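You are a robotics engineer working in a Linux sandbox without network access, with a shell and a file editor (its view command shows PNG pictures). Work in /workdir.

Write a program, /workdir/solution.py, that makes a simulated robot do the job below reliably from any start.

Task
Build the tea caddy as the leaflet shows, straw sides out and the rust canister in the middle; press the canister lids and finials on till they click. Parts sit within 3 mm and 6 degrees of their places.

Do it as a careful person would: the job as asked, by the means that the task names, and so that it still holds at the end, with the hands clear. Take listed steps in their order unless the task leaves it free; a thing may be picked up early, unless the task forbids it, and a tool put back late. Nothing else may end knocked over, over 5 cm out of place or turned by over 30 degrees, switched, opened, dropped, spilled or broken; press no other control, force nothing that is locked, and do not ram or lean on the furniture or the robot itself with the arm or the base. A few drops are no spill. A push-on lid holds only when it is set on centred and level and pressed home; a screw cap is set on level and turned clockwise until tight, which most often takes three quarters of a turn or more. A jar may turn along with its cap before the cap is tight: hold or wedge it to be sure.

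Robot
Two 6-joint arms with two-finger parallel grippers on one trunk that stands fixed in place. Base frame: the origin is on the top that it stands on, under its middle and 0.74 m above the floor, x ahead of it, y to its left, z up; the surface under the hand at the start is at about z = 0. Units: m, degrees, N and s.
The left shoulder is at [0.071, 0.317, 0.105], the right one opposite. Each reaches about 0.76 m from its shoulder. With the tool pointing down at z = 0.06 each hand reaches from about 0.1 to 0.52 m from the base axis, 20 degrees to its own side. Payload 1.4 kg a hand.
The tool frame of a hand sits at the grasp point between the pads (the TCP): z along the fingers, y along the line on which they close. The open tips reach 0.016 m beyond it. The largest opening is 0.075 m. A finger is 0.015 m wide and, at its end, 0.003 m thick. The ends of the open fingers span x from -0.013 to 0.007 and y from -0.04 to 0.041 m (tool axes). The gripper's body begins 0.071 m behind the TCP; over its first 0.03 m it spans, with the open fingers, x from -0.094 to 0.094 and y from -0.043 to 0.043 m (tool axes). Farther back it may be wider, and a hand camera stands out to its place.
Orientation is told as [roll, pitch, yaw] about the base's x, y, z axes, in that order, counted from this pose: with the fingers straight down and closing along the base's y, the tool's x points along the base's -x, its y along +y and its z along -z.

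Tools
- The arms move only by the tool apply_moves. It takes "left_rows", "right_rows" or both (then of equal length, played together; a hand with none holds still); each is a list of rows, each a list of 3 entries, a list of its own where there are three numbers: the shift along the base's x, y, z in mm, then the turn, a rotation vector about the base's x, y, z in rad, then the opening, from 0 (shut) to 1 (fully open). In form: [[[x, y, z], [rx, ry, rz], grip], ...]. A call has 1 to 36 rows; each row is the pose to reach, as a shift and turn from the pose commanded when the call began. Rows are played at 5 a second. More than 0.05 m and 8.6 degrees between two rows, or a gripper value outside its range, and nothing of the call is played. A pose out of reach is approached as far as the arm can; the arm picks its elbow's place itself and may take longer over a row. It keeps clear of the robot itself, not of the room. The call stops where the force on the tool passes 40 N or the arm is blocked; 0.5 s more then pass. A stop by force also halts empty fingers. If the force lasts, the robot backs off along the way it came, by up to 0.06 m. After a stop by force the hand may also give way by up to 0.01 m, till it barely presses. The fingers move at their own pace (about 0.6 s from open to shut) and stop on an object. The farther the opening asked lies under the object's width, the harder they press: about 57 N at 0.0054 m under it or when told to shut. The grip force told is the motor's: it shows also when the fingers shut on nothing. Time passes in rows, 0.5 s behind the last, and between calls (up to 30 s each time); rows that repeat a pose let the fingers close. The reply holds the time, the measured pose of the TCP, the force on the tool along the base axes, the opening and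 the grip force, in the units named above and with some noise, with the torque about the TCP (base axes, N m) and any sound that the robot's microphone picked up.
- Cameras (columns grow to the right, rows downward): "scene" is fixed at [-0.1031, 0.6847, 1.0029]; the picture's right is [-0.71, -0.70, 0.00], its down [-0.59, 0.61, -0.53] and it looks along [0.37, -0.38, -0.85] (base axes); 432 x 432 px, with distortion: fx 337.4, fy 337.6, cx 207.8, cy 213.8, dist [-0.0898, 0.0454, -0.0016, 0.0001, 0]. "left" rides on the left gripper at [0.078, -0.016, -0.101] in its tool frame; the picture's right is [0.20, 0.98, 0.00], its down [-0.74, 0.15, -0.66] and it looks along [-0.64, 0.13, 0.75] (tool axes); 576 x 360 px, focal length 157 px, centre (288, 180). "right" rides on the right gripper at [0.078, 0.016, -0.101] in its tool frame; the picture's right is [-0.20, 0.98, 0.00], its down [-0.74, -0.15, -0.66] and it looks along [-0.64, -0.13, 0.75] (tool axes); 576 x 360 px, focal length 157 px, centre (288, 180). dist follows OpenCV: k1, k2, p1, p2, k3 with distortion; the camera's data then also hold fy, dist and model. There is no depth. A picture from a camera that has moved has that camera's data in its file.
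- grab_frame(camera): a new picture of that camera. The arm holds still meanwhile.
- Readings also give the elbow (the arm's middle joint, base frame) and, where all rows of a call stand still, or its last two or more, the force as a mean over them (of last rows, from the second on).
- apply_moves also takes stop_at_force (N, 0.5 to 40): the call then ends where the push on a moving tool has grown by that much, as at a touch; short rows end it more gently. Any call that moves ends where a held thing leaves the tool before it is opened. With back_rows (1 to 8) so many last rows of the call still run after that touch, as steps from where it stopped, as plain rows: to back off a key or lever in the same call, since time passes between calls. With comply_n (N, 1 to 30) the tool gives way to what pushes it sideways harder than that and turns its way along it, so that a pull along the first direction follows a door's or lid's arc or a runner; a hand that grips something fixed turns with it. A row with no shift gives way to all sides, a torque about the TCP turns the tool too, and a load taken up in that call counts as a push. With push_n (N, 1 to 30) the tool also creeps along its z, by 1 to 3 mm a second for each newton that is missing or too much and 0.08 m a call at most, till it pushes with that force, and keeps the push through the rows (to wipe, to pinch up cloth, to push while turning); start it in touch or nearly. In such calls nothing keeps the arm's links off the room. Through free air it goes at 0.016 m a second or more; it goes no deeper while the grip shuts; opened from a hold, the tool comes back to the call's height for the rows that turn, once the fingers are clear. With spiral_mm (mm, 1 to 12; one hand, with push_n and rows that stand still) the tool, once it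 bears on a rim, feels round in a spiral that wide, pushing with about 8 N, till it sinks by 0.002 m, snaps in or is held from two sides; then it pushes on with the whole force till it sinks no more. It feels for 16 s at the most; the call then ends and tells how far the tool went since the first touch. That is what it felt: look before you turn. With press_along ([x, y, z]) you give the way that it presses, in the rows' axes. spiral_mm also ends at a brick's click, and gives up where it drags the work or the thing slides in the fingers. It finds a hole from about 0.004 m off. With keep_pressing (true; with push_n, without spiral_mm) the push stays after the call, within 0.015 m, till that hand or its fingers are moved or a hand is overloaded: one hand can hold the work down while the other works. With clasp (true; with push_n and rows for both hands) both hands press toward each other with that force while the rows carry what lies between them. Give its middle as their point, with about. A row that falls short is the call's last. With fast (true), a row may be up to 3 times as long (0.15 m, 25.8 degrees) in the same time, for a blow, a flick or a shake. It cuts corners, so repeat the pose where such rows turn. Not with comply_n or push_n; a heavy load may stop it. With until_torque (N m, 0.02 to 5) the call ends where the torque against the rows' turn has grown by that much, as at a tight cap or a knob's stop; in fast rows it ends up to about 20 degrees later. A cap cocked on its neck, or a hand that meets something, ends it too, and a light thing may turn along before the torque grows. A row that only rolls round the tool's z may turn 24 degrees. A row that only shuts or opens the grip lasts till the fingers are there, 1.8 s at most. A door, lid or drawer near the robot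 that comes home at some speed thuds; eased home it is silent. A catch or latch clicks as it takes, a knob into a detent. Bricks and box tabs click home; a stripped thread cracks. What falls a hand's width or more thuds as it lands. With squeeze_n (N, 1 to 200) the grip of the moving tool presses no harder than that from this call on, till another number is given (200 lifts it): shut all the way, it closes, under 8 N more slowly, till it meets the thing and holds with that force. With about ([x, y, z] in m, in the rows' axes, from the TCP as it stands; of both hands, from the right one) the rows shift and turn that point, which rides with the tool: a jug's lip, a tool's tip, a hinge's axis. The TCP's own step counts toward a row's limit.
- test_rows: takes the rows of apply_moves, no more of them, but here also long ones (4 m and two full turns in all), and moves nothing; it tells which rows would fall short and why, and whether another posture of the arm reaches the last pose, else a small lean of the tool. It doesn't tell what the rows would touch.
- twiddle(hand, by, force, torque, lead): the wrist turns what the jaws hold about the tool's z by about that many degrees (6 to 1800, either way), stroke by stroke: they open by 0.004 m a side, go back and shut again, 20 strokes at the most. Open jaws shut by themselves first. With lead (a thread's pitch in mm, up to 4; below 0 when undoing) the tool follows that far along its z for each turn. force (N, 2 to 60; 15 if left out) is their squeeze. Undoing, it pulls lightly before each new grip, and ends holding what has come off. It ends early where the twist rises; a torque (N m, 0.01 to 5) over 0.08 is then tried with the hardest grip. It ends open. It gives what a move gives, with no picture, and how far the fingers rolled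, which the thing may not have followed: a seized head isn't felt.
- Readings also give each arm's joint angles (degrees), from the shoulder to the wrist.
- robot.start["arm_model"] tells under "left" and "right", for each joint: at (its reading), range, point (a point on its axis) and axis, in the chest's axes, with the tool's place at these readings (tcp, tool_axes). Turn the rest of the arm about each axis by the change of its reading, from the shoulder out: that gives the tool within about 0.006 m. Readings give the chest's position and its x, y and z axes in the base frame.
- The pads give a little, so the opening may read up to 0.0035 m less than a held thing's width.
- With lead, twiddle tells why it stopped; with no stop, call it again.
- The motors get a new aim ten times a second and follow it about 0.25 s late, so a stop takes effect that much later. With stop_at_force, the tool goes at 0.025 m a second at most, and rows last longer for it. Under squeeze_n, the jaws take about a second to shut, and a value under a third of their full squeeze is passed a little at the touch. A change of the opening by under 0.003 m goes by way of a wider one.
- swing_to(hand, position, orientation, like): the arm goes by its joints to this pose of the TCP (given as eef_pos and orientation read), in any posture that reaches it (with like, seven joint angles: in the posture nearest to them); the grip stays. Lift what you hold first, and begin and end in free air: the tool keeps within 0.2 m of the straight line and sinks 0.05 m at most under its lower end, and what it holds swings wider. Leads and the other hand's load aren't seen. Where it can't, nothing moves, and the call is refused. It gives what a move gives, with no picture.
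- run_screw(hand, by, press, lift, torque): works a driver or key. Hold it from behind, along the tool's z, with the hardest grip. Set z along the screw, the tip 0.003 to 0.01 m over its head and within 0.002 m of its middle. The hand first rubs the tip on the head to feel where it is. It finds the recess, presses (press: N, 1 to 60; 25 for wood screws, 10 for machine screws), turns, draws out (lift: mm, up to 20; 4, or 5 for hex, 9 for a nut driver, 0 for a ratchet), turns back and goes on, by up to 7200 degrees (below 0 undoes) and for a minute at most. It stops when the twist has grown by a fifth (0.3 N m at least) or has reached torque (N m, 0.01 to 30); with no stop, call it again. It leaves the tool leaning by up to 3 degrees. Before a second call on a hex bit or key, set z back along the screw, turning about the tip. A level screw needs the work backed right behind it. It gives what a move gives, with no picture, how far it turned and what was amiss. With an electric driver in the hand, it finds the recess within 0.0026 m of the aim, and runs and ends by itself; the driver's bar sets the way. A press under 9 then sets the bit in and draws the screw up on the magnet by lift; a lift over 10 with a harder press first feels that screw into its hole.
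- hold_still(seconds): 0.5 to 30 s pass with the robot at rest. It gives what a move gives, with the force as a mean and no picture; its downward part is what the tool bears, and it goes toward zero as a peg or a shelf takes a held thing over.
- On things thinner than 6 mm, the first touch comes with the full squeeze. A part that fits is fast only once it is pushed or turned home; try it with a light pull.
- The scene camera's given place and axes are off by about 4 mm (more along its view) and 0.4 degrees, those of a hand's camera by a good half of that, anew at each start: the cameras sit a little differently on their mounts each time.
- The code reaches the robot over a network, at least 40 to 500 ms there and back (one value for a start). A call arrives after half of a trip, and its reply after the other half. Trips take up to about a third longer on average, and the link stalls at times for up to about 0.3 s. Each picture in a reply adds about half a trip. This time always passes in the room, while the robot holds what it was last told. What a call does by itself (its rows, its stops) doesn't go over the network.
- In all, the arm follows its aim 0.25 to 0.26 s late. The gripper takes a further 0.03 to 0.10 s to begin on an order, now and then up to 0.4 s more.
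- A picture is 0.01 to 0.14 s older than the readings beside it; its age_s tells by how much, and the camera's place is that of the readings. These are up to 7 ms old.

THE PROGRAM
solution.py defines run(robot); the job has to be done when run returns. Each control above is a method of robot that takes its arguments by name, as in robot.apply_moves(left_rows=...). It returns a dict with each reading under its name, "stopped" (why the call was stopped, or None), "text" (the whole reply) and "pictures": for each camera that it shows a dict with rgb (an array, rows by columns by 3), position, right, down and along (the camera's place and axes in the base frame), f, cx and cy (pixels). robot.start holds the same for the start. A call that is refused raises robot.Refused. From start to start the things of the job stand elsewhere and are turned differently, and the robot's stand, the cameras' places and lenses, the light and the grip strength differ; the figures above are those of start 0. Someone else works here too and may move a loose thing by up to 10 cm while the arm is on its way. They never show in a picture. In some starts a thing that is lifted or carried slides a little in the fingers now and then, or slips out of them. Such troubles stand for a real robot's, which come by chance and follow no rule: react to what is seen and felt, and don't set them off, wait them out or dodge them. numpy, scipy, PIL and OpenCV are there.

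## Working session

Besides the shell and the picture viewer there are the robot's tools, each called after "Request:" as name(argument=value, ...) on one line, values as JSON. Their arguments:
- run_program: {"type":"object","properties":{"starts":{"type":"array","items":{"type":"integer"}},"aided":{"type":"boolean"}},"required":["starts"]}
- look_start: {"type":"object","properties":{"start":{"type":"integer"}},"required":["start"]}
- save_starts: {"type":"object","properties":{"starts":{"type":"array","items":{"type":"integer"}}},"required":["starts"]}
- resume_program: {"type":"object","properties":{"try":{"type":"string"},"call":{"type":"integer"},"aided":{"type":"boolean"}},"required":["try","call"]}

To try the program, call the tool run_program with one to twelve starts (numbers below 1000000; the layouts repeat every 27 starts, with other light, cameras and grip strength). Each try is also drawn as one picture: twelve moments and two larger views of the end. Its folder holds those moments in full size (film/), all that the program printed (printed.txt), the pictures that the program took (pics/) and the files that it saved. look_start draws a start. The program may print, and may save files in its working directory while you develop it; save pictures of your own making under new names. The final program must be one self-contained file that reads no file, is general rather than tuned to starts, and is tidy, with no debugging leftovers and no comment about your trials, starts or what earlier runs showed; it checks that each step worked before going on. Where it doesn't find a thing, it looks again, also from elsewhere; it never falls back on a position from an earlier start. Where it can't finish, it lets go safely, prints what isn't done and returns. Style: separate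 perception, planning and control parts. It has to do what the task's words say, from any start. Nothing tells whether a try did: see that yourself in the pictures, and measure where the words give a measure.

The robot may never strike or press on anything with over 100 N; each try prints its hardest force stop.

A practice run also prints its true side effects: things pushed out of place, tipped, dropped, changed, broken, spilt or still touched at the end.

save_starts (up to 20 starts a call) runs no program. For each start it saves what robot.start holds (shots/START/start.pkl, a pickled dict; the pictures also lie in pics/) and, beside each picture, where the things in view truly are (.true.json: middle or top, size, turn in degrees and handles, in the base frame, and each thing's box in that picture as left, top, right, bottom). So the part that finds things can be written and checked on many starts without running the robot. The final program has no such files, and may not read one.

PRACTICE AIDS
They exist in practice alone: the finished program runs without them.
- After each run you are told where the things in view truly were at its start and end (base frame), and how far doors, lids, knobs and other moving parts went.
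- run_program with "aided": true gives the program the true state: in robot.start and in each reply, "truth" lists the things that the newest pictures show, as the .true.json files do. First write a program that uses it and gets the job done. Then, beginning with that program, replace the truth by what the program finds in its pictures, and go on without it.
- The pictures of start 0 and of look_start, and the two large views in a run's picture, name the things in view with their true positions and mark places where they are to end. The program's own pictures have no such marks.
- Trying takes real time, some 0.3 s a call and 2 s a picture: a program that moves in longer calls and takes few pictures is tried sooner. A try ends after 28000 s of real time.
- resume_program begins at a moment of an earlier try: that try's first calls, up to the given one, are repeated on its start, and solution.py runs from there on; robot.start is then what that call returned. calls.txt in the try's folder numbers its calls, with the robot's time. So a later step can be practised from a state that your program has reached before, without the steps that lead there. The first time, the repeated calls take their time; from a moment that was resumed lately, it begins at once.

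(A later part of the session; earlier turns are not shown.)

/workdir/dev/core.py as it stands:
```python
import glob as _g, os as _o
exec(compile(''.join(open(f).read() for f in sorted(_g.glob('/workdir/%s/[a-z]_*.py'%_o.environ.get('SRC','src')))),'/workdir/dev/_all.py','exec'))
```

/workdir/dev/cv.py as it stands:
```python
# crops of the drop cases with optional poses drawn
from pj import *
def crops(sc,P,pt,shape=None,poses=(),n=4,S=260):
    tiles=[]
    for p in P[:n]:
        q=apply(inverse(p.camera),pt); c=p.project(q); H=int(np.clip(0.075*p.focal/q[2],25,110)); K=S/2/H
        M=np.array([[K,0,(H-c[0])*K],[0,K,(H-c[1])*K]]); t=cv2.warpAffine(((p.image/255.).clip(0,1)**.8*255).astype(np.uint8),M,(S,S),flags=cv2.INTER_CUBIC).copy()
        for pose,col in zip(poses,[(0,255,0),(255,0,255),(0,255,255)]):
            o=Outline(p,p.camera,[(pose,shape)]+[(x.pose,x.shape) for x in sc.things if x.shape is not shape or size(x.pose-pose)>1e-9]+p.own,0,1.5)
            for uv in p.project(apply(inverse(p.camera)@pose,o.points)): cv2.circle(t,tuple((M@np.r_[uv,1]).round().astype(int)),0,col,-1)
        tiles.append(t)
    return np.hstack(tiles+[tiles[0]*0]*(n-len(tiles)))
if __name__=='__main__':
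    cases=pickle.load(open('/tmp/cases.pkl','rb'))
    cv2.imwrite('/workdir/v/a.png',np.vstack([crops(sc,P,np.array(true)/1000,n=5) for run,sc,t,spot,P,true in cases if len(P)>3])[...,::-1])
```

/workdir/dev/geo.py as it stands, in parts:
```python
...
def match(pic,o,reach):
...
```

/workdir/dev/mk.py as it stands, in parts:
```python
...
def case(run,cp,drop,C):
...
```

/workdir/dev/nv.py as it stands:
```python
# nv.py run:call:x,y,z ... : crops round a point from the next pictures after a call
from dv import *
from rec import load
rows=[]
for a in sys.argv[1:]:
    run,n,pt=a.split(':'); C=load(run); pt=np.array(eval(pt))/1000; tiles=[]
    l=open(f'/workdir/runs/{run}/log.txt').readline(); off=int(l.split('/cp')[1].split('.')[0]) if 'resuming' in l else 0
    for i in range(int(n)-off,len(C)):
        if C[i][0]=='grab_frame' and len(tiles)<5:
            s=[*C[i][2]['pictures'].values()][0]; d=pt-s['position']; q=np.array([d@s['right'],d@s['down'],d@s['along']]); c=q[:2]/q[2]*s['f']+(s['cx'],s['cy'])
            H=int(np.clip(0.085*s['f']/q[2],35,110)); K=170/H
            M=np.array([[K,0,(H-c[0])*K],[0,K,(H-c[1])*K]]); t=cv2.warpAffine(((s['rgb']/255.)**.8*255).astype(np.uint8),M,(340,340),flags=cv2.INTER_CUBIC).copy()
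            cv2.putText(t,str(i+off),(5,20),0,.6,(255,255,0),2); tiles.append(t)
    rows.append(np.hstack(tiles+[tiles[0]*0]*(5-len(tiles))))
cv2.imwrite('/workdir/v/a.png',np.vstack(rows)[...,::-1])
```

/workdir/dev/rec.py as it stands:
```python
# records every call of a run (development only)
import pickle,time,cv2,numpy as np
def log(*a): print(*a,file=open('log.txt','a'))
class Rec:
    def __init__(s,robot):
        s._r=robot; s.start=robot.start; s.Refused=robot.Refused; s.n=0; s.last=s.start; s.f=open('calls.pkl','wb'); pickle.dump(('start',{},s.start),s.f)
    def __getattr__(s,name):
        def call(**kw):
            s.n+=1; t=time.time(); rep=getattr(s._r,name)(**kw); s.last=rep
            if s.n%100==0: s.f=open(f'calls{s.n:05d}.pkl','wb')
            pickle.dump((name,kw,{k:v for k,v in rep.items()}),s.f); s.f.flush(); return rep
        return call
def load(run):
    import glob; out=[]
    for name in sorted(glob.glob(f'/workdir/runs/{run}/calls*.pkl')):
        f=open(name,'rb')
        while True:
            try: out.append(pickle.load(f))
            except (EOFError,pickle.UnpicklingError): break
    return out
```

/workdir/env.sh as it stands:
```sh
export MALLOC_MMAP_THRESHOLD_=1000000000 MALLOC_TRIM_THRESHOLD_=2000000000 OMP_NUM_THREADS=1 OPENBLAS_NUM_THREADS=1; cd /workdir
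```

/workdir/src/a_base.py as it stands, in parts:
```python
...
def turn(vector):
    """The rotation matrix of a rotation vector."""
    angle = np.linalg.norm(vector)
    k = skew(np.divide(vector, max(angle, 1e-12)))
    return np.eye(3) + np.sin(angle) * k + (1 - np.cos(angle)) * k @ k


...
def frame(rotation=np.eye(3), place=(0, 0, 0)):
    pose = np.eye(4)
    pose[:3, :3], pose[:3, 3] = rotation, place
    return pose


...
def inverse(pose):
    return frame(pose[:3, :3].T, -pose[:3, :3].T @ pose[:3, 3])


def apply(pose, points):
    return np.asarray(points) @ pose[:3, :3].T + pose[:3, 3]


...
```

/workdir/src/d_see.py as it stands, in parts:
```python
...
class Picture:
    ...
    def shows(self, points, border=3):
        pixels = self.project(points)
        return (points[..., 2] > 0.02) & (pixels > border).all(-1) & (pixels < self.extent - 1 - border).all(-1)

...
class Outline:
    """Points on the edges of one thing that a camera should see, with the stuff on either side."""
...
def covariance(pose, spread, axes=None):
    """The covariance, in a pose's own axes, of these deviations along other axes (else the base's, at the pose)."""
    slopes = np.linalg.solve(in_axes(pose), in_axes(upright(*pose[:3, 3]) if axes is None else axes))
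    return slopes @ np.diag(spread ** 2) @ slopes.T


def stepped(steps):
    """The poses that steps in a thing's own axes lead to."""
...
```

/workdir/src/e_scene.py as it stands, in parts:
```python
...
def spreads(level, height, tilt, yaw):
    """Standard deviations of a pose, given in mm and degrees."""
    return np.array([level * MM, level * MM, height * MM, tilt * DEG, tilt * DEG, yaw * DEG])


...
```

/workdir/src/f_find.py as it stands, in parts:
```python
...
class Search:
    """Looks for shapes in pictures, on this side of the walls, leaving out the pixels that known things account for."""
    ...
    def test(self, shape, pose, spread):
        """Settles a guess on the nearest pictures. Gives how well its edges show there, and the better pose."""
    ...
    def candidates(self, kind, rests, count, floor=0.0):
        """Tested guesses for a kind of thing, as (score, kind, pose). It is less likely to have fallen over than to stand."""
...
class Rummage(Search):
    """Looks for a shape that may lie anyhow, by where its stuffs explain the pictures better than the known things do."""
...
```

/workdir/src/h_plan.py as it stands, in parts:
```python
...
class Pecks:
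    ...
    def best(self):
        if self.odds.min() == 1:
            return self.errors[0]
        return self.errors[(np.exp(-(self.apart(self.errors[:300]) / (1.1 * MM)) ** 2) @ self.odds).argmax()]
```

```bash
cd /workdir; . ./env.sh; for r in 2 7 11 22; do echo "== $r probes $(grep -c probe runs/037_start$r/log.txt)"; grep -E "DROP|found again|level score|SKIPPED|TROUBLE|Trace|Error" runs/037_start$r/log.txt | uniq -f1 -c | cut -c5-150; done
```

```text
== 2 probes 478
  1 73 DROP rust canister at [434.5 427.6 131.7]
  1 75 TROUBLE the rust canister is not where it was
  1 81 level score 0.00
  1 81 found again rust canister at [380.2 593.1  20.0] z [ 1.0 -0.1 -0.0] from [433.4 425.7] ASKEW
  1 134 DROP post at [395.0 318.3  59.7]
  1 136 TROUBLE the post is not where it was
  1 143 level score 0.87
  1 143 found again post at [395.4 318.0  -0.1] z [-0.0  0.0  1.0] from [394.6 318.2] 
  1 244 SKIPPED canisters the post is not where it was
  1 304 DROP canister lid at [285.2  -8.9 132.8]
  1 306 TROUBLE the canister lid is not where it was
  1 314 level score 0.99
  1 314 found again canister lid at [281.1 -17.6  -0.3] z [-0.0 -0.0  1.0] from [284.4  -7.1] 
  1 582 DROP short panel at [225.0 368.7  96.2]
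  1 584 TROUBLE the short panel is not where it was
  1 591 level score 0.00
  1 591 found again short panel at [164.3 377.1   9.1] z [ 1.0 -0.1  0.3] from [225.8 367.9] ASKEW
 10 646 TROUBLE neither hand can bring the part to its place
  1 871 SKIPPED short panels neither hand can bring the part to its place
  1 944 TROUBLE the collar is not where it was
  1 952 level score 0.93
  1 952 found again collar at [306.7 -82.0  -0.7] z [ 0.0 -0.0  1.0] from [280.0  -4.1] 
  1 1005 DROP finial at [302.9 291.1 111.3]
  1 1007 TROUBLE the finial is not where it was
  1 1014 level score 0.70
  1 1014 found again finial at [403.1 249.0   6.2] z [ 0.8  0.6 -0.0] from [300.3 291.0] 
  1 1084 DROP finial at [405.2 333.1 112.1]
  1 1086 TROUBLE the finial is not where it was
  1 1093 level score 0.98
  1 1093 found again finial at [405.1 332.4   0.1] z [-0.0  0.0  1.0] from [404.1 332.7] 
  1 1111 TROUBLE the finial is not where it was
  1 1118 level score 0.94
  1 1118 found again finial at [476.6 314.7  -0.2] z [-0.0  0.0  1.0] from [405.4 332.5] 
  1 1301 DROP sunburst lid at [445.8   7.1 145.1]
  1 1303 TROUBLE the sunburst lid is not where it was
  1 1309 level score 0.63
  1 1309 found again sunburst lid at [442.8   9.2  -0.0] z [-0.0  0.0  1.0] from [446.4   7.9] 
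== 7 probes 51
  1 72 DROP rust canister at [339.1 606.6 108.4]
  1 74 TROUBLE the rust canister is not where it was
  1 81 level score 0.83
  1 81 found again rust canister at [337.6 592.2   0.3] z [-0.0  0.0  1.0] from [338.7 606.9] 
  1 155 DROP canister lid at [239.6 -27.1  78.3]
  1 157 TROUBLE the canister lid is not where it was
  1 166 level score 0.98
  1 166 found again canister lid at [238.5 -27.5   0.0] z [0.0 0.0 1.0] from [239.5 -26.8] 
  1 331 DROP post at [310.4 337.6 101.0]
  1 333 TROUBLE the post is not where it was
  1 340 level score 0.00
  1 347 level score 0.55
  1 347 found again post at [267.7 367.0  12.9] z [0.1 1.0 0.0] from [311.1 336.8] ASKEW
  1 526 DROP short panel at [372.5 451.6  96.4]
  1 528 TROUBLE the short panel is not where it was
  2 534 level score 0.00
  1 547 level score 0.50
  1 547 found again short panel at [416.3   3.8   3.5] z [-1.0 -0.1  0.0] from [372.3 450.0] 
  1 582 TROUBLE the sunburst lid is not where it was
  1 589 level score 0.75
  1 589 found again sunburst lid at [398.6  33.0   1.6] z [-0.0 -0.0  1.0] from [457.1 -17.1] 
  1 606 DROP sunburst lid at [157.7  82.8  65.0]
  1 608 TROUBLE the sunburst lid is not where it was
  1 615 level score 0.84
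  1 615 found again sunburst lid at [156.8  82.7   0.1] z [-0.0 -0.0  1.0] from [156.7  83.0] 
  1 620 TROUBLE the short panel is not where it was
  8 629 level score 0.00
  1 666 SKIPPED short panels the short panel is nowhere to be seen
  1 737 DROP collar at [275.8  -0.7 136.0]
  1 739 TROUBLE the collar is not where it was
  1 745 level score 0.93
  1 745 found again collar at [276.0  -0.3  -0.1] z [-0.0  0.0  1.0] from [277.1   0.7] 
  1 786 DROP finial at [443.2 162.3 135.3]
  1 788 TROUBLE the finial is not where it was
  1 794 level score 0.80
  1 794 found again finial at [538.2 131.6  -1.2] z [-0.0  0.0  1.0] from [442.1 162.8] 
  1 808 DROP finial at [260.1 198.3  94.4]
  1 810 TROUBLE the finial is not where it was
  1 818 level score 0.99
  1 818 found again finial at [259.6 199.1   0.2] z [-0.0  0.0  1.0] from [261.0 198.3] 
  1 852 TROUBLE the finial is not where it was
  1 859 level score 0.77
  1 859 found again finial at [538.3 132.3  -1.3] z [-0.0  0.0  1.0] from [538.4 131.9] 
  1 867 TROUBLE the finial is not where it was
  1 874 level score 0.72
  1 874 found again finial at [531.6 133.5   6.1] z [ 1.0 -0.2 -0.0] from [538.1 132.8] 
 10 961 TROUBLE neither hand can bring the part to its place
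  1 961 SKIPPED finials neither hand can bring the part to its place
== 11 probes 140
  1 68 DROP rust canister at [327.0 609.8 114.8]
  1 70 TROUBLE the rust canister is not where it was
  1 78 level score 0.70
  1 78 found again rust canister at [380.0 640.2  -0.1] z [0.0 0.0 1.0] from [326.8 608.2] 
  1 179 DROP canister lid at [373.9  71.9  87.8]
  1 181 TROUBLE the canister lid is not where it was
  1 189 level score 0.90
  1 189 found again canister lid at [377.9  71.3  -0.1] z [ 0.0 -0.0  1.0] from [374.2  72.1] 
  1 467 DROP post at [348.7 320.9 108.0]
  1 469 TROUBLE the post is not where it was
  1 475 level score 0.55
  1 475 found again post at [457.7 361.1  11.0] z [1.0 0.2 0.0] from [348.7 321.7] 
  1 573 TROUBLE no clear way for the right arm
  1 720 DROP short panel at [305.0 416.4 105.2]
  1 722 TROUBLE the short panel is not where it was
  1 728 level score 0.00
  1 728 found again short panel at [304.8 416.1   0.5] z [ 0.0 -0.0  1.0] from [305.1 416.2] ASKEW
  1 895 DROP collar at [268.5  46.2 140.6]
  1 897 TROUBLE the collar is not where it was
  1 903 level score 0.00
  1 903 found again collar at [267.1  51.4  12.2] z [-0.0 -0.1  1.0] from [268.6  47.1] ASKEW
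  1 955 DROP finial at [301.9 144.2  99.3]
  1 957 TROUBLE the finial is not where it was
  1 965 level score 0.85
  1 965 found again finial at [302.4 145.0  -0.0] z [ 0.0 -0.0  1.0] from [302.7 144.9] 
  1 1013 DROP finial at [441.1 244.3  86.5]
  1 1015 TROUBLE the finial is not where it was
  1 1023 level score 0.93
  1 1023 found again finial at [441.1 244.6  -0.0] z [-0.0 -0.0  1.0] from [441.2 243.6] 
  1 1253 TROUBLE the finial does not go in
  1 1322 DROP sunburst lid at [446.1   6.0 157.5]
  1 1324 TROUBLE the sunburst lid is not where it was
  1 1330 level score 0.68
  1 1330 found again sunburst lid at [446.2   3.0   0.9] z [-0.0  0.0  1.0] from [448.1   4.5] 
== 22 probes 171
  1 107 DROP rust canister at [270.8 367.2  82.1]
  1 109 TROUBLE the rust canister is not where it was
  1 116 level score 0.53
  1 116 found again rust canister at [334.6 379.9  21.2] z [-0.9 -0.4 -0.0] from [271.3 366.7] 
  1 278 DROP canister lid at [288.9  41.6 101.8]
  1 280 TROUBLE the canister lid is not where it was
  1 287 level score 0.84
  1 287 found again canister lid at [333.1  50.7  -0.2] z [-0.0 -0.0  1.0] from [288.1  42.5] 
  4 520 TROUBLE the canister lid does not go in
  1 1161 SKIPPED canister lids the canister lid does not go in
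  1 1190 DROP post at [326.2 425.6 110.5]
  1 1192 TROUBLE the post is not where it was
  1 1199 level score 0.00
  1 1199 found again post at [307.4 402.1  12.5] z [-0.0 -1.0  0.0] from [325.4 425.4] ASKEW
  1 1475 DROP short panel at [324.0 277.9 110.1]
  1 1477 TROUBLE the short panel is not where it was
  1 1484 level score 0.00
  1 1484 found again short panel at [337.7 380.1  68.1] z [-0.3  0.4 -0.9] from [322.3 277.3] ASKEW
  1 1515 TROUBLE the short panel is not where it was
  1 1523 level score 0.00
  1 1523 found again short panel at [298.4 382.2  11.8] z [1.0 0.2 0.1] from [337.8 380.0] ASKEW
  1 1709 DROP collar at [363.0 106.1 128.9]
  1 1711 TROUBLE the collar is not where it was
  1 1717 level score 0.00
  1 1717 found again collar at [379.6  90.1  40.8] z [-0.0 -0.4  0.9] from [362.0 107.6] ASKEW
  1 1762 DROP finial at [357.8 294.7 117.7]
  1 1764 TROUBLE the finial is not where it was
  1 1771 level score 0.00
  1 1778 level score 0.65
  1 1778 found again finial at [369.6 340.4  -0.3] z [-0.0  0.0  1.0] from [356.9 294.1] 
  1 1797 DROP finial at [431.8 296.4 112.4]
  1 1799 TROUBLE the finial is not where it was
  1 1806 level score 0.66
  1 1806 found again finial at [458.4 425.3   7.1] z [ 0.5 -0.9 -0.0] from [430.7 296.1] 
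  1 1979 TROUBLE the finial does not go in
  1 1979 SKIPPED finials dev guard
```

```bash
cd /workdir; . ./env.sh; sed -n '/^81 found/,/SKIPPED canisters/p' runs/037_start2/log.txt | grep -E "^move|checkpoint|off seat" | cut -c1-170; echo; sed -n '/^116 found/,/^278/p' runs/037_start22/log.txt | grep -E "^move|checkpoint|off seat| left | above | take " | cut -c1-150 | head -24;  echo; sed -n '/^1778 found/,$p' runs/037_start22/log.txt | grep -E "^move|checkpoint|off seat| left | take | lifted" | cut -c1-150; cd dev; python nv.py 037_start7:528:316,478,13 037_start7:788:537,137,7 037_start22:109:316,371,21 037_start22:1799:463,416,7 037_start22:1771:369,340,7
```

```text
== checkpoint 81 t=170 cpu=43 real=259
move ('left', 'post', array([451.0, 544.0,  -0.0]), 'to', array([380.0, 300.0,   0.0]), 'relay', 'cost 7.0 lean 10')
== checkpoint 143 t=236 cpu=63 real=348
move ('left', 'rust canister', array([380.0, 592.0,  21.0]), 'to', array([160.0,  61.0,  20.0]), 'relay', 'cost 12.7 lean 90')
207 off seat [-0.1  1.4  0.4  0.2 -0.0  1.0]
== checkpoint 207 t=295 cpu=78 real=442
move ('right', 'rust canister', array([160.0,  62.0,  20.0]), 'to', array([160.0,  40.0,   0.0]), 'relay', 'cost 8.5 lean 40')
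244 off seat [-0.6  0.1 -0.4 -0.1  0.1  0.0]

== checkpoint 116 t=211 cpu=57 real=321
move ('left', 'rust canister', array([335.0, 380.0,  21.0]), 'to', array([170.0,  22.0,  20.0]), 'relay', 'cost 15.6 lean 70')
157 above     err [0.0 0.0 0.0 0.0 0.0 0.0] F [-2  0 -1] w 54.4 seen True 0.82/0.77/1/n128 miss short panel
159 take      err [-0.8  0.5  0.9  0.1  0.2  0.2] F [0 0 1] w 54.4 seen True 0.69/0.60/1/n158 miss short panel
163 gripped   err [-0.4 -0.3  1.3  0.1  0.3 -0.3] F [0 0 0] w 39.2 | left joints allow a turn about the tool's z of: [130.0, -110.0]
170 above     err [0.0 0.0 0.0 0.0 0.0 0.0] F [ 0 -1  1] w 39.2 seen True 0.72/0.50/2/n161 Sin [-18.7  -0.0  17.7] sd [0.4 0.4 0.4] pl True
174 press 0   err [ 0.7  0.1  1.1 -0.3 -0.1  0.1] F [ 1 -1  1] w 39.2 | left joints allow a turn about the tool's z of: [130.0, -120.0]
176 opened    err [0.0 0.0 0.0 0.0 0.0 0.0] F [-1  0  0] w 47.4 | left joints allow a turn about the tool's z of: [130.0, -120.0]
178 left      err [0.0 0.0 0.0 0.0 0.0 0.0] F [ 1  1 -2] w 47.4 seen True 0.75/0.66/5/n154
178 off seat [ 0.4 -1.3  1.0  0.2  0.3  1.3]
== checkpoint 178 t=269 cpu=73 real=400
move ('left', 'rust canister', array([171.0,  20.0,  20.0]), 'to', array([160.0,  40.0,   0.0]), 'relay', 'cost 8.4 lean 40')
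187 above     err [0.0 0.0 0.0 0.0 0.0 0.0] F [1 0 1] w 54.5 seen True 0.65/0.53/0/n115
189 take      err [ 0.7 -0.2  0.1  0.2  0.1 -0.2] F [-1  1  0] w 54.5 seen True 0.66/0.43/1/n142
194 gripped   err [-0.0  0.4  0.0 -0.0 -0.0 -0.1] F [1 1 2] w 39.5 | left joints allow a turn about the tool's z of: [130.0, -110.0]
201 above     err [0.0 0.0 0.0 0.0 0.0 0.0] F [-2  2 -1] w 39.5 seen False 0.49/0.18/7/n118 Sin [-17.1   0.0  26.1] sd [0.8 0.4 1.0] pl True miss rust
205 press 0   err [-0.7 -0.2  2.2 -0.2  0.2  0.1] F [-1  0  0] w 39.5 | left joints allow a turn about the tool's z of: [170.0, -70.0]
207 opened    err [0.0 0.0 0.0 0.0 0.0 0.0] F [1 0 0] w 47.4 | left joints allow a turn about the tool's z of: [170.0, -70.0]
209 left      err [0.0 0.0 0.0 0.0 0.0 0.0] F [ 0 -1 -1] w 47.4 seen False 0.56/0.27/4/n97 miss rust canister
209 off seat [-0.4 -0.5  2.2 -0.3  0.1  0.2]
== checkpoint 209 t=311 cpu=87 real=468
move ('left', 'rust canister', array([160.0,  40.0,   0.0]), 'to', array([384.0, 228.0,  18.0]), '', 'cost 0.0 lean 0')
213 above     err [0.0 0.0 0.0 0.0 0.0 0.0] F [ 2 -4  1] w 54.3 seen True 0.89/0.79/1/n123
215 take      err [-1.0  0.6  1.3 -0.3  0.1 -0.2] F [0 1 2] w 54.3 seen True 0.80/0.59/1/n137

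== checkpoint 1778 t=2218 cpu=347 real=3294
move ('left', 'finial', array([474.0, 430.0,  -0.0]), 'to', array([302.0, 181.0,  88.0]), '', 'cost 1.5 lean 5')
1786 take      err [ 3.0  0.7 -1.4  0.1 -0.6 -0.2] F [ 1 -1  1] w 27.9 seen True 0.75/0.96/2/n28
1793 gripped   err [-0.8  0.9  0.4  0.1  0.2  0.1] F [5 1 1] w 13.5 | left joints allow a turn about the tool's z of: [110.0, -120.0]
1796 lifted    err [0.0 0.0 0.0 0.0 0.0 0.0] F [-2  1 -2] w 13.5 seen True 0.82/0.73/2/n22 Sin [-0.3 -0.1 17.4] sd [0.5 0.3 0.7] pl None
== checkpoint 1806 t=2255 cpu=352 real=3328
move ('left', 'finial', array([371.0, 340.0,  -0.0]), 'to', array([302.0, 181.0,  88.0]), '', 'cost 1.5 lean 5')
1814 take      err [-0.5 -1.0 -2.8 -0.4  0.1  0.0] F [3 0 2] w 27.6 seen True 0.78/0.82/0/n23 miss rust canister
1820 gripped   err [-0.2 -0.5  0.1 -0.1  0.1  0.1] F [1 0 0] w 13.6 | left joints allow a turn about the tool's z of: [160.0, -80.0]
1823 lifted    err [0.0 0.0 0.0 0.0 0.0 0.0] F [-4  0 -3] w 13.6 seen False 0.26/0.36/1/n19 Sin [ 0.2 -0.0 18.2] sd [0.4 0.4 0.9] pl True miss rust ca
1830 entry2    err [-0.0  0.2 -0.4 -0.2  0.2  0.1] F [ 4 -3  2] w 13.5 | left joints allow a turn about the tool's z of: [140.0, -100.0]
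1831 down 8.3  err [-0.8 -0.2 -0.2 -0.3 -0.3  0.2] F [2 0 7] w 13.5 | left joints allow a turn about the tool's z of: [140.0, -100.0]
1832 press 3   err [-0.9 -0.3  8.2 -0.3 -0.3  0.2] F [ 2 -1  4] w 13.5 | left joints allow a turn about the tool's z of: [140.0, -100.0]
1838 entry2    err [ 0.3 -0.6 -0.0 -0.1  0.1  0.0] F [-2 -1 -1] w 13.5 | left joints allow a turn about the tool's z of: [160.0, -80.0]
1839 down 8.3  err [-0.6 -0.8 -0.3 -0.4 -0.2  0.0] F [ 1 -2  6] w 13.5 | left joints allow a turn about the tool's z of: [160.0, -90.0]
1840 press 3   err [-0.9 -1.1  8.4 -0.5 -0.2  0.0] F [-1 -1  2] w 13.5 | left joints allow a turn about the tool's z of: [160.0, -80.0]
1846 entry2    err [ 0.6  0.2 -0.2 -0.1 -0.1  0.1] F [ 0  0 -2] w 13.5 | left joints allow a turn about the tool's z of: [170.0, -70.0]
1847 down 8.3  err [ 0.0 -1.1 -0.2 -0.6 -0.4 -0.0] F [ 2 -1  6] w 13.5 | left joints allow a turn about the tool's z of: [170.0, -70.0]
1848 press 3   err [ 0.1 -1.3  8.2 -0.6 -0.4 -0.0] F [1 0 4] w 13.5 | left joints allow a turn about the tool's z of: [180.0, -70.0]
1854 entry2    err [ 0.6 -0.1 -0.6  0.0 -0.1  0.2] F [ 0 -1  0] w 13.5 | left joints allow a turn about the tool's z of: [160.0, -80.0]
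1855 down 8.3  err [-0.9  0.2 -0.2 -0.4 -0.7 -0.0] F [ 1 -1  6] w 13.5 | left joints allow a turn about the tool's z of: [160.0, -90.0]
1856 press 3   err [-0.8  0.5  8.3 -0.3 -1.0 -0.0] F [1 0 4] w 13.5 | left joints allow a turn about the tool's z of: [160.0, -90.0]
1861 down 8.3  err [-1.1 -0.2 -0.0 -0.1 -0.3 -0.1] F [0 0 5] w 13.5 | left joints allow a turn about the tool's z of: [170.0, -70.0]
1862 press 3   err [-1.5 -0.4  8.3 -0.2 -0.3 -0.1] F [2 0 3] w 13.5 | left joints allow a turn about the tool's z of: [180.0, -70.0]
1868 entry2    err [ 0.1 -0.3 -0.0 -0.0 -0.1  0.1] F [ 0 -1  0] w 13.5 | left joints allow a turn about the tool's z of: [190.0, -50.0]
1869 down 8.3  err [ 0.6 -1.2 -0.3 -0.7 -0.3  0.0] F [ 2 -1  8] w 13.5 | left joints allow a turn about the tool's z of: [190.0, -50.0]
1870 press 3   err [ 0.6 -1.2  8.3 -0.7 -0.3  0.1] F [ 1 -1  3] w 13.5 | left joints allow a turn about the tool's z of: [190.0, -50.0]
1878 entry2    err [-0.5 -0.5 -0.8  0.0 -0.0 -0.1] F [ 0 -1  0] w 13.5 | left joints allow a turn about the tool's z of: [170.0, -70.0]
1879 down 8.3  err [-0.2 -1.3  0.1 -0.5 -0.2 -0.0] F [-3  1  3] w 13.5 | left joints allow a turn about the tool's z of: [170.0, -70.0]
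1880 press 3   err [-0.4 -1.1  8.5 -0.5 -0.2 -0.1] F [-2  1  2] w 13.5 | left joints allow a turn about the tool's z of: [170.0, -70.0]
1886 entry2    err [ 0.2 -0.1  0.1 -0.0 -0.0 -0.1] F [ 3 -1  1] w 13.5 | left joints allow a turn about the tool's z of: [160.0, -90.0]
1887 down 8.3  err [ 0.1 -0.7  0.3 -0.5 -0.7  0.2] F [ 1 -1  4] w 13.5 | left joints allow a turn about the tool's z of: [160.0, -80.0]
1888 press 3   err [-0.1 -0.6  8.6 -0.5 -0.6  0.1] F [-1  0  2] w 13.5 | left joints allow a turn about the tool's z of: [160.0, -80.0]
1894 entry2    err [ 0.5  0.2  0.5 -0.2  0.0  0.1] F [1 1 0] w 13.5 | left joints allow a turn about the tool's z of: [170.0, -70.0]
1895 down 8.3  err [ 0.2 -0.6  0.4 -0.5 -0.3  0.1] F [1 0 6] w 13.5 | left joints allow a turn about the tool's z of: [180.0, -70.0]
1896 press 3   err [-0.3 -0.4  8.6 -0.6 -0.4  0.1] F [-1 -1  3] w 13.5 | left joints allow a turn about the tool's z of: [170.0, -70.0]
1903 entry2    err [-0.2 -0.6 -0.2 -0.2  0.1  0.0] F [-2  0 -2] w 13.5 | left joints allow a turn about the tool's z of: [160.0, -90.0]
1904 down 8.3  err [ 1.1 -0.5  0.7 -0.4 -0.5  0.1] F [ 0 -1  3] w 13.5 | left joints allow a turn about the tool's z of: [160.0, -90.0]
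1905 press 3   err [ 0.7 -0.6  9.1 -0.4 -0.5  0.1] F [0 0 2] w 13.5 | left joints allow a turn about the tool's z of: [160.0, -90.0]
1910 entry2    err [ 0.6  0.2  0.5 -0.2 -0.1  0.1] F [ 4 -2  2] w 13.5 | left joints allow a turn about the tool's z of: [170.0, -70.0]
1911 down 8.3  err [ 1.5  0.3  0.8 -0.2 -0.6  0.1] F [ 2 -1  6] w 13.5 | left joints allow a turn about the tool's z of: [170.0, -70.0]
1912 press 3   err [ 1.5  0.4  9.3 -0.1 -0.5  0.3] F [0 1 3] w 13.5 | left joints allow a turn about the tool's z of: [170.0, -70.0]
1917 entry2    err [ 0.1 -0.1  0.6 -0.0 -0.2  0.2] F [ 2 -1  0] w 13.5 | left joints allow a turn about the tool's z of: [190.0, -50.0]
1918 down 8.3  err [ 1.0 -0.1  0.8 -0.2 -0.3 -0.0] F [ 1 -1  6] w 13.5 | left joints allow a turn about the tool's z of: [190.0, -50.0]
1919 press 3   err [ 0.8 -0.5  9.1 -0.3 -0.2 -0.0] F [-1  0  2] w 13.5 | left joints allow a turn about the tool's z of: [190.0, -50.0]
1924 entry2    err [ 0.4 -0.6  0.8  0.0 -0.0  0.2] F [ 2 -1  0] w 13.5 | left joints allow a turn about the tool's z of: [170.0, -70.0]
1925 down 8.3  err [ 0.3 -0.6  0.5 -0.5 -0.6 -0.1] F [ 1 -2  4] w 13.5 | left joints allow a turn about the tool's z of: [170.0, -70.0]
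1926 press 3   err [ 0.2 -0.5  8.7 -0.5 -0.5 -0.0] F [-1  0  2] w 13.5 | left joints allow a turn about the tool's z of: [170.0, -70.0]
1932 entry2    err [ 0.1  0.4  0.0 -0.0 -0.0  0.0] F [ 0  0 -1] w 13.5 | left joints allow a turn about the tool's z of: [160.0, -90.0]
1933 down 8.3  err [ 0.1  0.5  0.6 -0.2 -0.4  0.0] F [ 2 -1  6] w 13.5 | left joints allow a turn about the tool's z of: [160.0, -90.0]
1934 press 3   err [ 0.1  0.9  9.1 -0.2 -0.3  0.1] F [1 0 2] w 13.5 | left joints allow a turn about the tool's z of: [160.0, -90.0]
1940 entry2    err [-0.2 -0.1 -0.8  0.2  0.0 -0.0] F [-4  3 -3] w 13.5 | left joints allow a turn about the tool's z of: [170.0, -70.0]
1941 down 8.3  err [-0.2 -0.7 -0.2 -0.4 -0.1 -0.1] F [ 2 -2  6] w 13.5 | left joints allow a turn about the tool's z of: [170.0, -70.0]
1942 press 3   err [-0.1 -0.7  8.2 -0.4 -0.1 -0.2] F [1 0 4] w 13.5 | left joints allow a turn about the tool's z of: [170.0, -70.0]
1947 down 8.3  err [-0.3 -1.6  0.1 -0.3 -0.7 -0.1] F [ 1 -1  4] w 13.5 | left joints allow a turn about the tool's z of: [190.0, -50.0]
1948 press 3   err [-0.3 -1.8  8.4 -0.3 -0.6 -0.1] F [-1  0  2] w 13.5 | left joints allow a turn about the tool's z of: [190.0, -50.0]
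1953 entry2    err [ 0.4 -0.1  0.6 -0.0 -0.2  0.1] F [ 1 -1  1] w 13.5 | left joints allow a turn about the tool's z of: [170.0, -70.0]
1954 down 8.3  err [-0.6  0.3  0.4 -0.2  0.1  0.0] F [ 1 -1  5] w 13.5 | left joints allow a turn about the tool's z of: [170.0, -70.0]
1955 press 3   err [-0.8  0.3  8.8 -0.2  0.1  0.1] F [-1  0  3] w 13.5 | left joints allow a turn about the tool's z of: [170.0, -70.0]
1960 down 8.3  err [-0.6 -0.6  0.1 -0.2 -0.1 -0.1] F [ 3 -2  7] w 13.5 | left joints allow a turn about the tool's z of: [190.0, -50.0]
1961 press 3   err [-0.7 -0.7  8.6 -0.3 -0.2 -0.1] F [ 0 -1  2] w 13.5 | left joints allow a turn about the tool's z of: [190.0, -50.0]
1967 entry2    err [ 0.7 -0.2 -0.8 -0.1 -0.2  0.0] F [ 2 -1  1] w 13.5 | left joints allow a turn about the tool's z of: [170.0, -70.0]
1968 down 8.3  err [ 0.1 -0.7  0.7 -0.4 -0.5 -0.1] F [ 0 -1  6] w 13.5 | left joints allow a turn about the tool's z of: [170.0, -70.0]
1969 press 3   err [-0.0 -0.7  9.0 -0.5 -0.4 -0.1] F [0 0 2] w 13.5 | left joints allow a turn about the tool's z of: [170.0, -70.0]
1975 entry2    err [ 0.3 -0.0 -0.0 -0.1  0.1 -0.0] F [ 2 -1  1] w 13.5 | left joints allow a turn about the tool's z of: [160.0, -90.0]
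1976 down 8.3  err [-0.8  0.1  0.1 -0.1 -0.1  0.0] F [ 2 -1  6] w 13.5 | left joints allow a turn about the tool's z of: [160.0, -90.0]
1977 press 3   err [-0.8  0.0  8.7 -0.1 -0.1  0.0] F [0 0 3] w 13.5 | left joints allow a turn about the tool's z of: [160.0, -90.0]
1986 press 0   err [-0.3  1.4  2.4 -0.0 -0.3  0.0] F [ 1 -1  1] w 13.5 | left joints allow a turn about the tool's z of: [120.0, -130.0]
1988 opened    err [0.0 0.0 0.0 0.0 0.0 0.0] F [ 1 -1  1] w 21.2 | left joints allow a turn about the tool's z of: [120.0, -130.0]
1990 left      err [0.0 0.0 0.0 0.0 0.0 0.0] F [-1  0 -1] w 21.2 seen True 0.71/0.84/6/n35 miss long panel
1990 off seat [-1.2 -0.5  2.9  0.9 -0.6  0.2]
```

View /workdir/v/a.png

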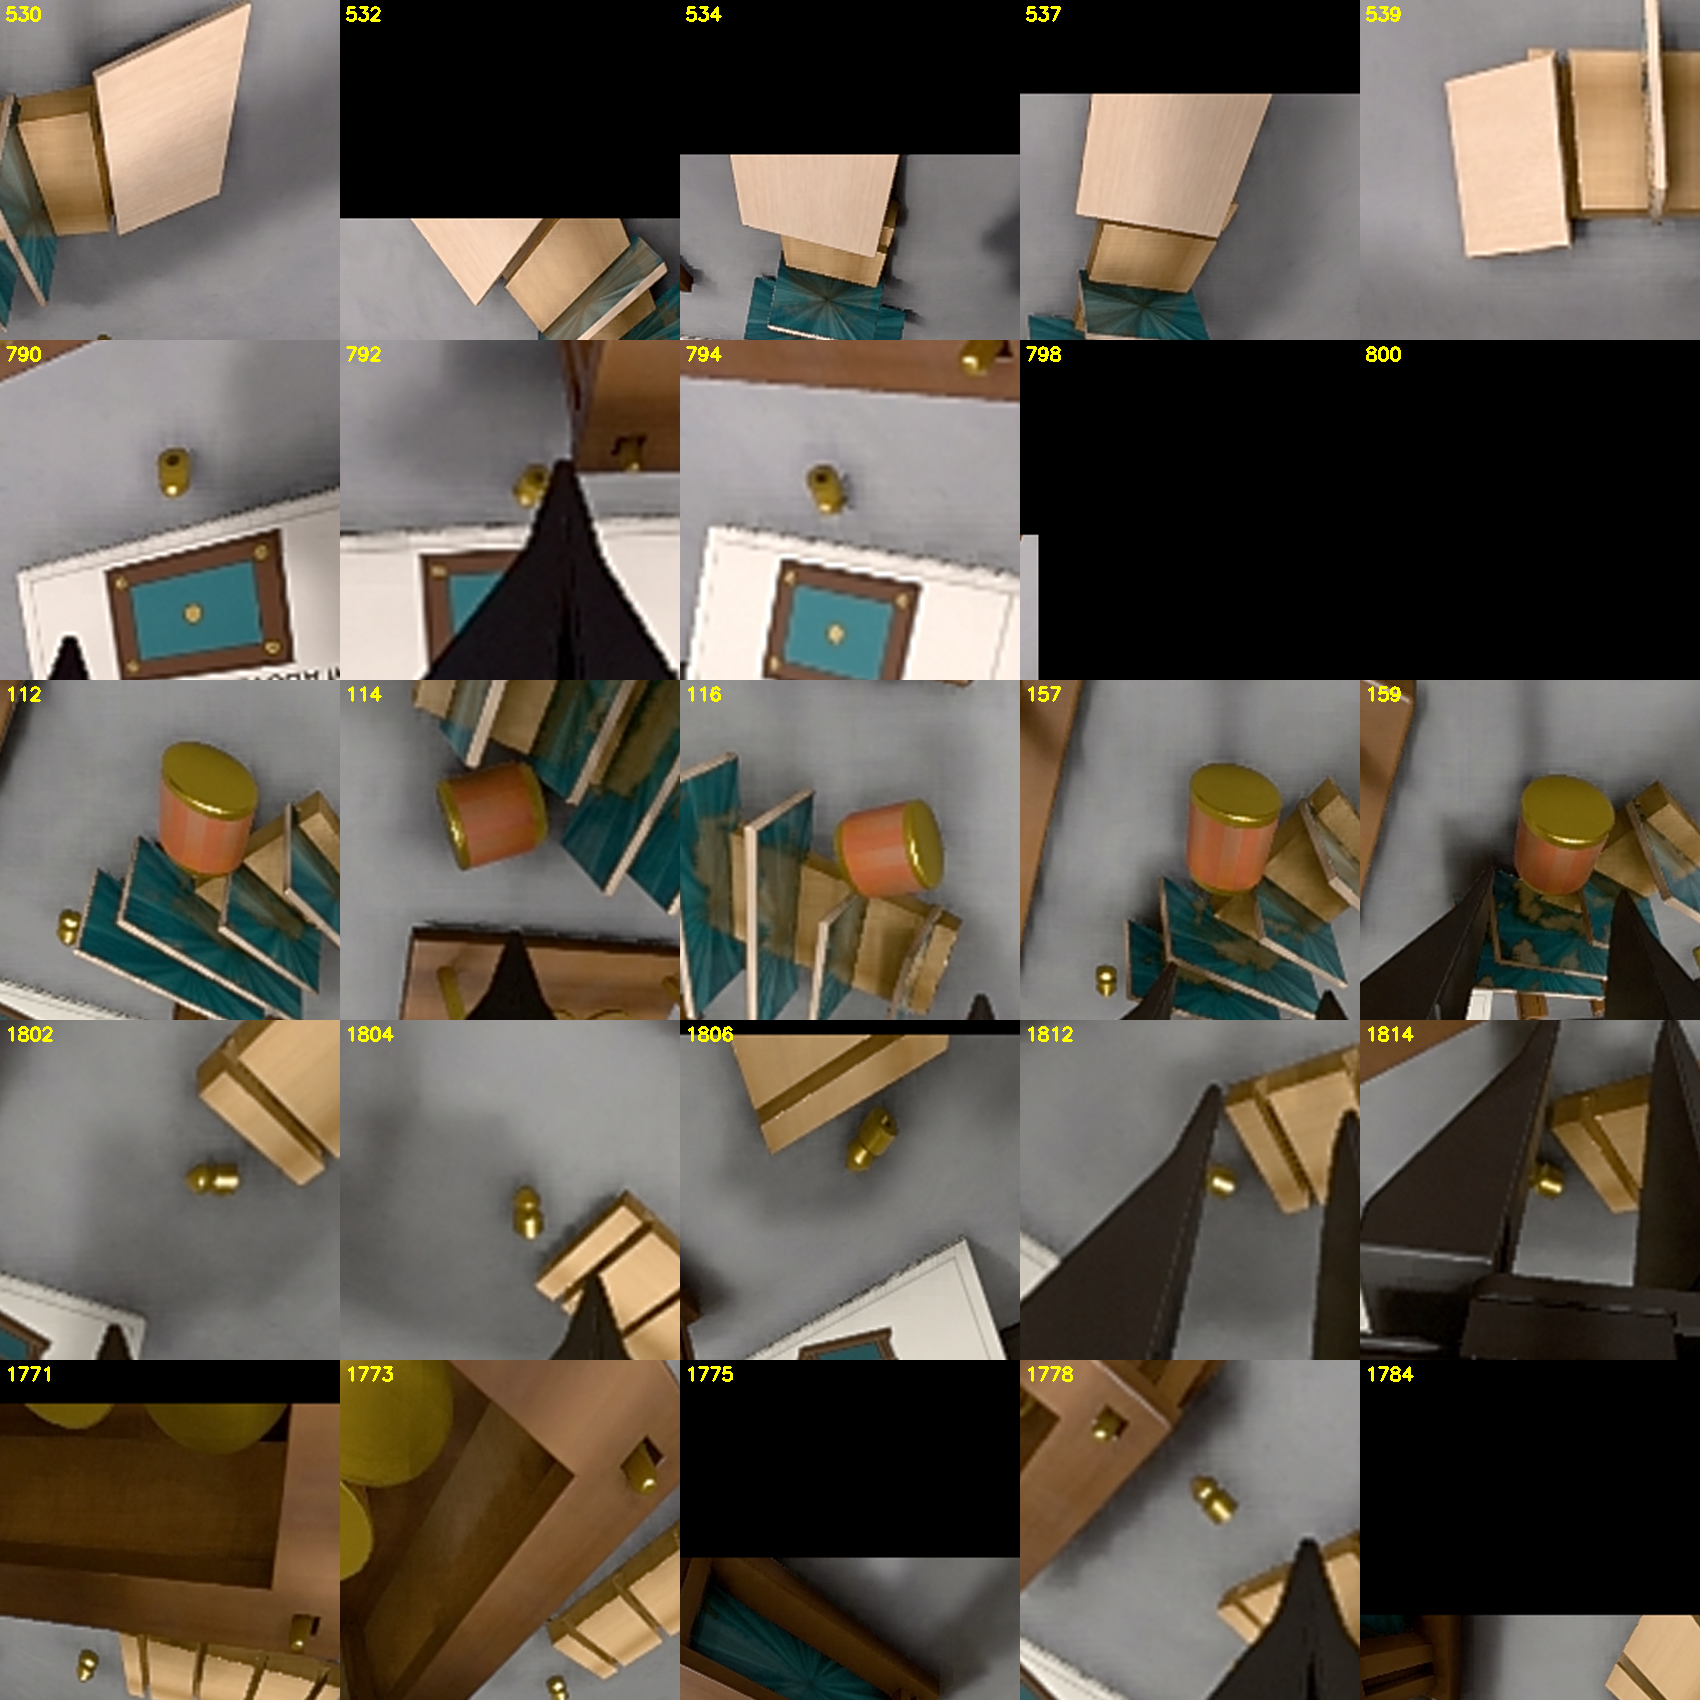

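```bash
cd /workdir; . ./env.sh; cd dev; cat > mk2.py <<'EOF'
from mk import *
NEW=[('037_start2',73,(401,591,20)),('037_start2',582,(192,374,15)),('037_start2',1005,(412,256,7)),('037_start7',72,(338,592,21)),('037_start7',526,(316,478,13)),('037_start7',786,(537,137,7)),('037_start7',808,(260,199,11)),
     ('037_start11',68,(380,640,21)),('037_start22',107,(316,371,21)),('037_start22',1762,(369,340,7)),('037_start22',1797,(463,416,7))]
out=pickle.load(open('/tmp/cases.pkl','rb'))[:9]; last=None
for run,drop,true in NEW:
    if run!=last: C=load(run); last=run
    cp=max(n for n in (int(f.split('/cp')[1][:-4]) for f in glob.glob(f'/workdir/runs/{run}/cp*.pkl')) if n<drop)
    out.append((run,*case(run,cp,drop,C),true))
pickle.dump(out,open('/tmp/cases.pkl','wb'))
EOF
python mk2.py | cut -c1-60; cat > t55.py <<'EOF'
from cv import *
import core
cases=pickle.load(open('/tmp/cases.pkl','rb')); np.set_printoptions(precision=2,floatmode='fixed')
run,sc,t,spot,P,true=cases[13]; core.trace=print
Rummage(t.shape,P,sc.things,sc.walls,spot[:2]-.25,spot[:2]+.25).best(1,None); core.trace=lambda *a:0
def fine(S,shape,pose):
    out=[]
    for p,_,_ in S.views:
        view=inverse(p.camera)@pose
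        if not p.shows(apply(view,shape.centre)): continue
        o=Outline(p,p.camera,[(pose,shape)]+S.placed+p.own,0)
        if o.bold.sum()<8: continue
        st,_,share=o.fit(view,covariance(pose,spreads(1,1,1,1)),np.zeros(6),(3,2,1.5),0.2); off,cl=o.match(view@stepped(st),1.5); ok=cl*(abs(off)<.9)
        out.append((share,ok[o.bold].mean(),ok[~o.bold].mean() if (~o.bold).any() else 0,ok.sum(),(ok-.25).sum()))
    return np.mean(out,0)
for k,(run,sc,t,spot,P,true) in enumerate(cases):
    if t.kind not in CANISTERS+[FINIALS]: continue
    c=np.array(true[:2])/1000; S=Search(P,sc.things,sc.walls,c-.04,c+.04); print(k,run,t.kind.name,len(P),true)
    flip=frame(turn([np.pi,0,0]),(0,0,2*t.shape.hull[0].centre[2]))
    for _,_,pose in S.candidates(t.kind,t.kind.rests,1):
        for way in (pose,pose@flip):
            e,w=S.test(t.shape,way,spreads(3,.5,.3,8)); print('    %.2f'%e,w[:3,2],fine(S,t.shape,w))
EOF
python t55.py 2>&1 | grep -v Warn | awk '!/edges 0.[012]/'
```

```text
037_start2 rust canister [0.4 0.4 0.1] 3 81 found again rust
037_start2 short panel [0.2 0.4 0.1] 3 591 found again short
037_start2 finial [0.3 0.3 0.1] 3 1014 found again finial at
037_start7 rust canister [0.3 0.6 0.1] 3 81 found again rust
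037_start7 short panel [0.4 0.5 0.1] 6 547 found again short
037_start7 finial [0.4 0.2 0.1] 3 794 found again finial at 
037_start7 finial [0.3 0.2 0.1] 3 818 found again finial at 
037_start11 rust canister [0.3 0.6 0.1] 3 78 found again rus
037_start22 rust canister [0.3 0.4 0.1] 3 116 found again ru
037_start22 finial [0.4 0.3 0.1] 6 1778 found again finial a
037_start22 finial [0.4 0.3 0.1] 3 1806 found again finial a
   edges 0.35 share -0.04 [661.01 421.63  25.01] z [-0.06 -0.34  0.94] y [-0.12  0.94  0.33]
   edges 0.31 share -0.10 [656.85 421.86  25.44] z [-0.22 -0.35  0.91] y [-0.28  0.92  0.28]
   edges 0.30 share 0.03 [388.31 468.34  13.10] z [0.31 0.95 0.04] y [ 0.12 -0.08  0.99]
0 035_start48 teal canister 6 (192, 417, 20)
    0.00 [0.00 0.00 1.00] [  0.19   0.09   0.11  12.20 -19.05]
    0.00 [ 0.00 -0.00 -1.00] [  0.11   0.05   0.16   4.27 -12.23]
    0.84 [-0.78  0.62 -0.00] [ 0.88  0.70  0.13 51.92 30.67]
    0.70 [ 0.81 -0.59 -0.01] [ 0.86  0.68  0.02 58.49 30.99]
3 035_start57 teal canister 3 (435, 687, 21)
    0.72 [0.00 0.01 1.00] [ 0.85  0.63  0.39 60.09 33.76]
    0.76 [-0.00 -0.01 -1.00] [ 0.83  0.63  0.00 42.65 23.32]
    0.12 [-0.08 -1.00 -0.00] [  0.10   0.07   0.06   6.55 -18.12]
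    0.09 [ 0.20  0.98 -0.00] [  0.10   0.06   0.06   4.61 -14.22]
6 035_start58 teal canister 3 (419, 704, 21)
    0.83 [-0.00  0.00  1.00] [ 0.89  0.65  0.32 77.17 43.67]
    0.82 [ 0.00 -0.00 -1.00] [ 0.91  0.67  0.00 46.92 27.01]
    0.05 [-0.78 -0.63 -0.00] [  0.06   0.04   0.10   6.67 -26.58]
    0.08 [0.77 0.64 0.00] [  0.09   0.05   0.11   5.00 -18.34]
8 035_start60 teal canister 6 (489, 577, 28)
    0.24 [ 0.00 -0.00  1.00] [  0.32   0.21   0.10  20.99 -10.18]
    0.23 [ 0.00 -0.00 -1.00] [ 0.35  0.23  0.15 15.83 -3.42]
    0.10 [ 0.09 -1.00 -0.00] [  0.20   0.13   0.03   9.95 -12.42]
    0.09 [-0.13  0.99  0.00] [  0.18   0.12   0.03   9.18 -12.41]
9 037_start2 rust canister 3 (401, 591, 20)
    0.12 [0.00 0.00 1.00] [  0.29   0.16   0.12  15.37 -10.00]
    0.09 [ 0.00 -0.00 -1.00] [ 0.22  0.12  0.20  8.80 -7.83]
    0.87 [-0.97  0.23 -0.00] [ 0.87  0.63  0.25 51.01 28.64]
    0.83 [ 0.99 -0.15 -0.00] [ 0.82  0.55  0.07 42.11 20.61]
11 037_start2 finial 3 (412, 256, 7)
    0.62 [-0.01  0.00  1.00] [ 0.77  0.53  0.10 10.63  3.46]
    0.62 [ 0.01 -0.00 -1.00] [ 0.70  0.48  0.18 10.84  4.51]
    0.82 [ 0.71  0.70 -0.00] [ 0.86  0.61  0.24 15.39  8.89]
    0.80 [-0.79 -0.61  0.00] [ 0.81  0.58  0.00 14.38  7.79]
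12 037_start7 rust canister 3 (338, 592, 21)
    0.83 [0.00 0.00 1.00] [ 0.86  0.62  0.37 84.01 45.43]
    0.86 [-0.01 -0.01 -1.00] [ 0.91  0.64  0.10 58.18 31.93]
    0.12 [-1.00 -0.08 -0.00] [  0.31   0.18   0.04  21.34 -15.66]
    0.13 [ 0.99  0.12 -0.00] [  0.22   0.14   0.10  13.22 -12.03]
14 037_start7 finial 3 (537, 137, 7)
    0.79 [0.00 0.00 1.00] [0.73 0.51 0.18 9.99 4.57]
    0.77 [-0.00  0.00 -1.00] [ 0.85  0.64  0.10 11.55  6.38]
    0.96 [ 0.92 -0.39 -0.00] [ 1.00  0.80  0.15 12.12  7.45]
    0.96 [-0.96  0.28  0.00] [ 0.97  0.76  0.12 13.23  7.73]
15 037_start7 finial 3 (260, 199, 11)
    1.00 [-0.00 -0.00  1.00] [ 0.99  0.75  0.12 15.93  8.43]
    0.83 [-0.01 -0.00 -1.00] [ 0.97  0.77  0.06 15.02  8.94]
    0.63 [ 0.05 -1.00 -0.00] [0.62 0.46 0.05 9.85 4.02]
    0.58 [ 0.00  1.00 -0.00] [0.63 0.42 0.02 8.28 2.53]
16 037_start11 rust canister 3 (380, 640, 21)
    0.69 [0.00 0.00 1.00] [ 0.85  0.49  0.21 61.20 26.12]
    0.73 [ 0.00  0.00 -1.00] [ 0.77  0.46  0.00 36.25 13.67]
    0.08 [ 1.00 -0.06  0.01] [  0.26   0.15   0.02  13.38 -12.04]
    0.09 [-0.99  0.12 -0.00] [  0.25   0.14   0.07  14.43 -15.07]
17 037_start22 rust canister 3 (316, 371, 21)
    0.09 [ 0.00 -0.00  1.00] [  0.23   0.12   0.07  15.08 -19.75]
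    0.09 [-0.00 -0.00 -1.00] [  0.15   0.08   0.06   6.68 -14.40]
    0.81 [ 0.94  0.35 -0.00] [ 0.89  0.62  0.14 53.07 29.16]
    0.75 [-0.93 -0.36  0.00] [ 0.84  0.58  0.01 64.50 30.50]
18 037_start22 finial 6 (369, 340, 7)
    0.69 [-0.01 -0.01  1.00] [ 0.55  0.30  0.11  5.53 -0.72]
    0.61 [ 0.01  0.00 -1.00] [0.54 0.32 0.13 6.32 0.69]
    0.84 [-0.28 -0.96 -0.00] [ 0.83  0.59  0.16 14.00  8.00]
    0.67 [ 0.17  0.98 -0.00] [ 0.67  0.46  0.22 10.54  4.67]
19 037_start22 finial 3 (463, 416, 7)
    0.51 [-0.01 -0.00  1.00] [0.58 0.33 0.14 8.55 0.72]
    0.48 [ 0.01  0.00 -1.00] [ 0.44  0.28  0.11  5.73 -0.52]
    0.81 [ 0.47 -0.88 -0.00] [ 0.91  0.62  0.12 16.02  8.94]
    0.68 [-0.52  0.85  0.00] [0.66 0.41 0.14 9.88 3.05]
```

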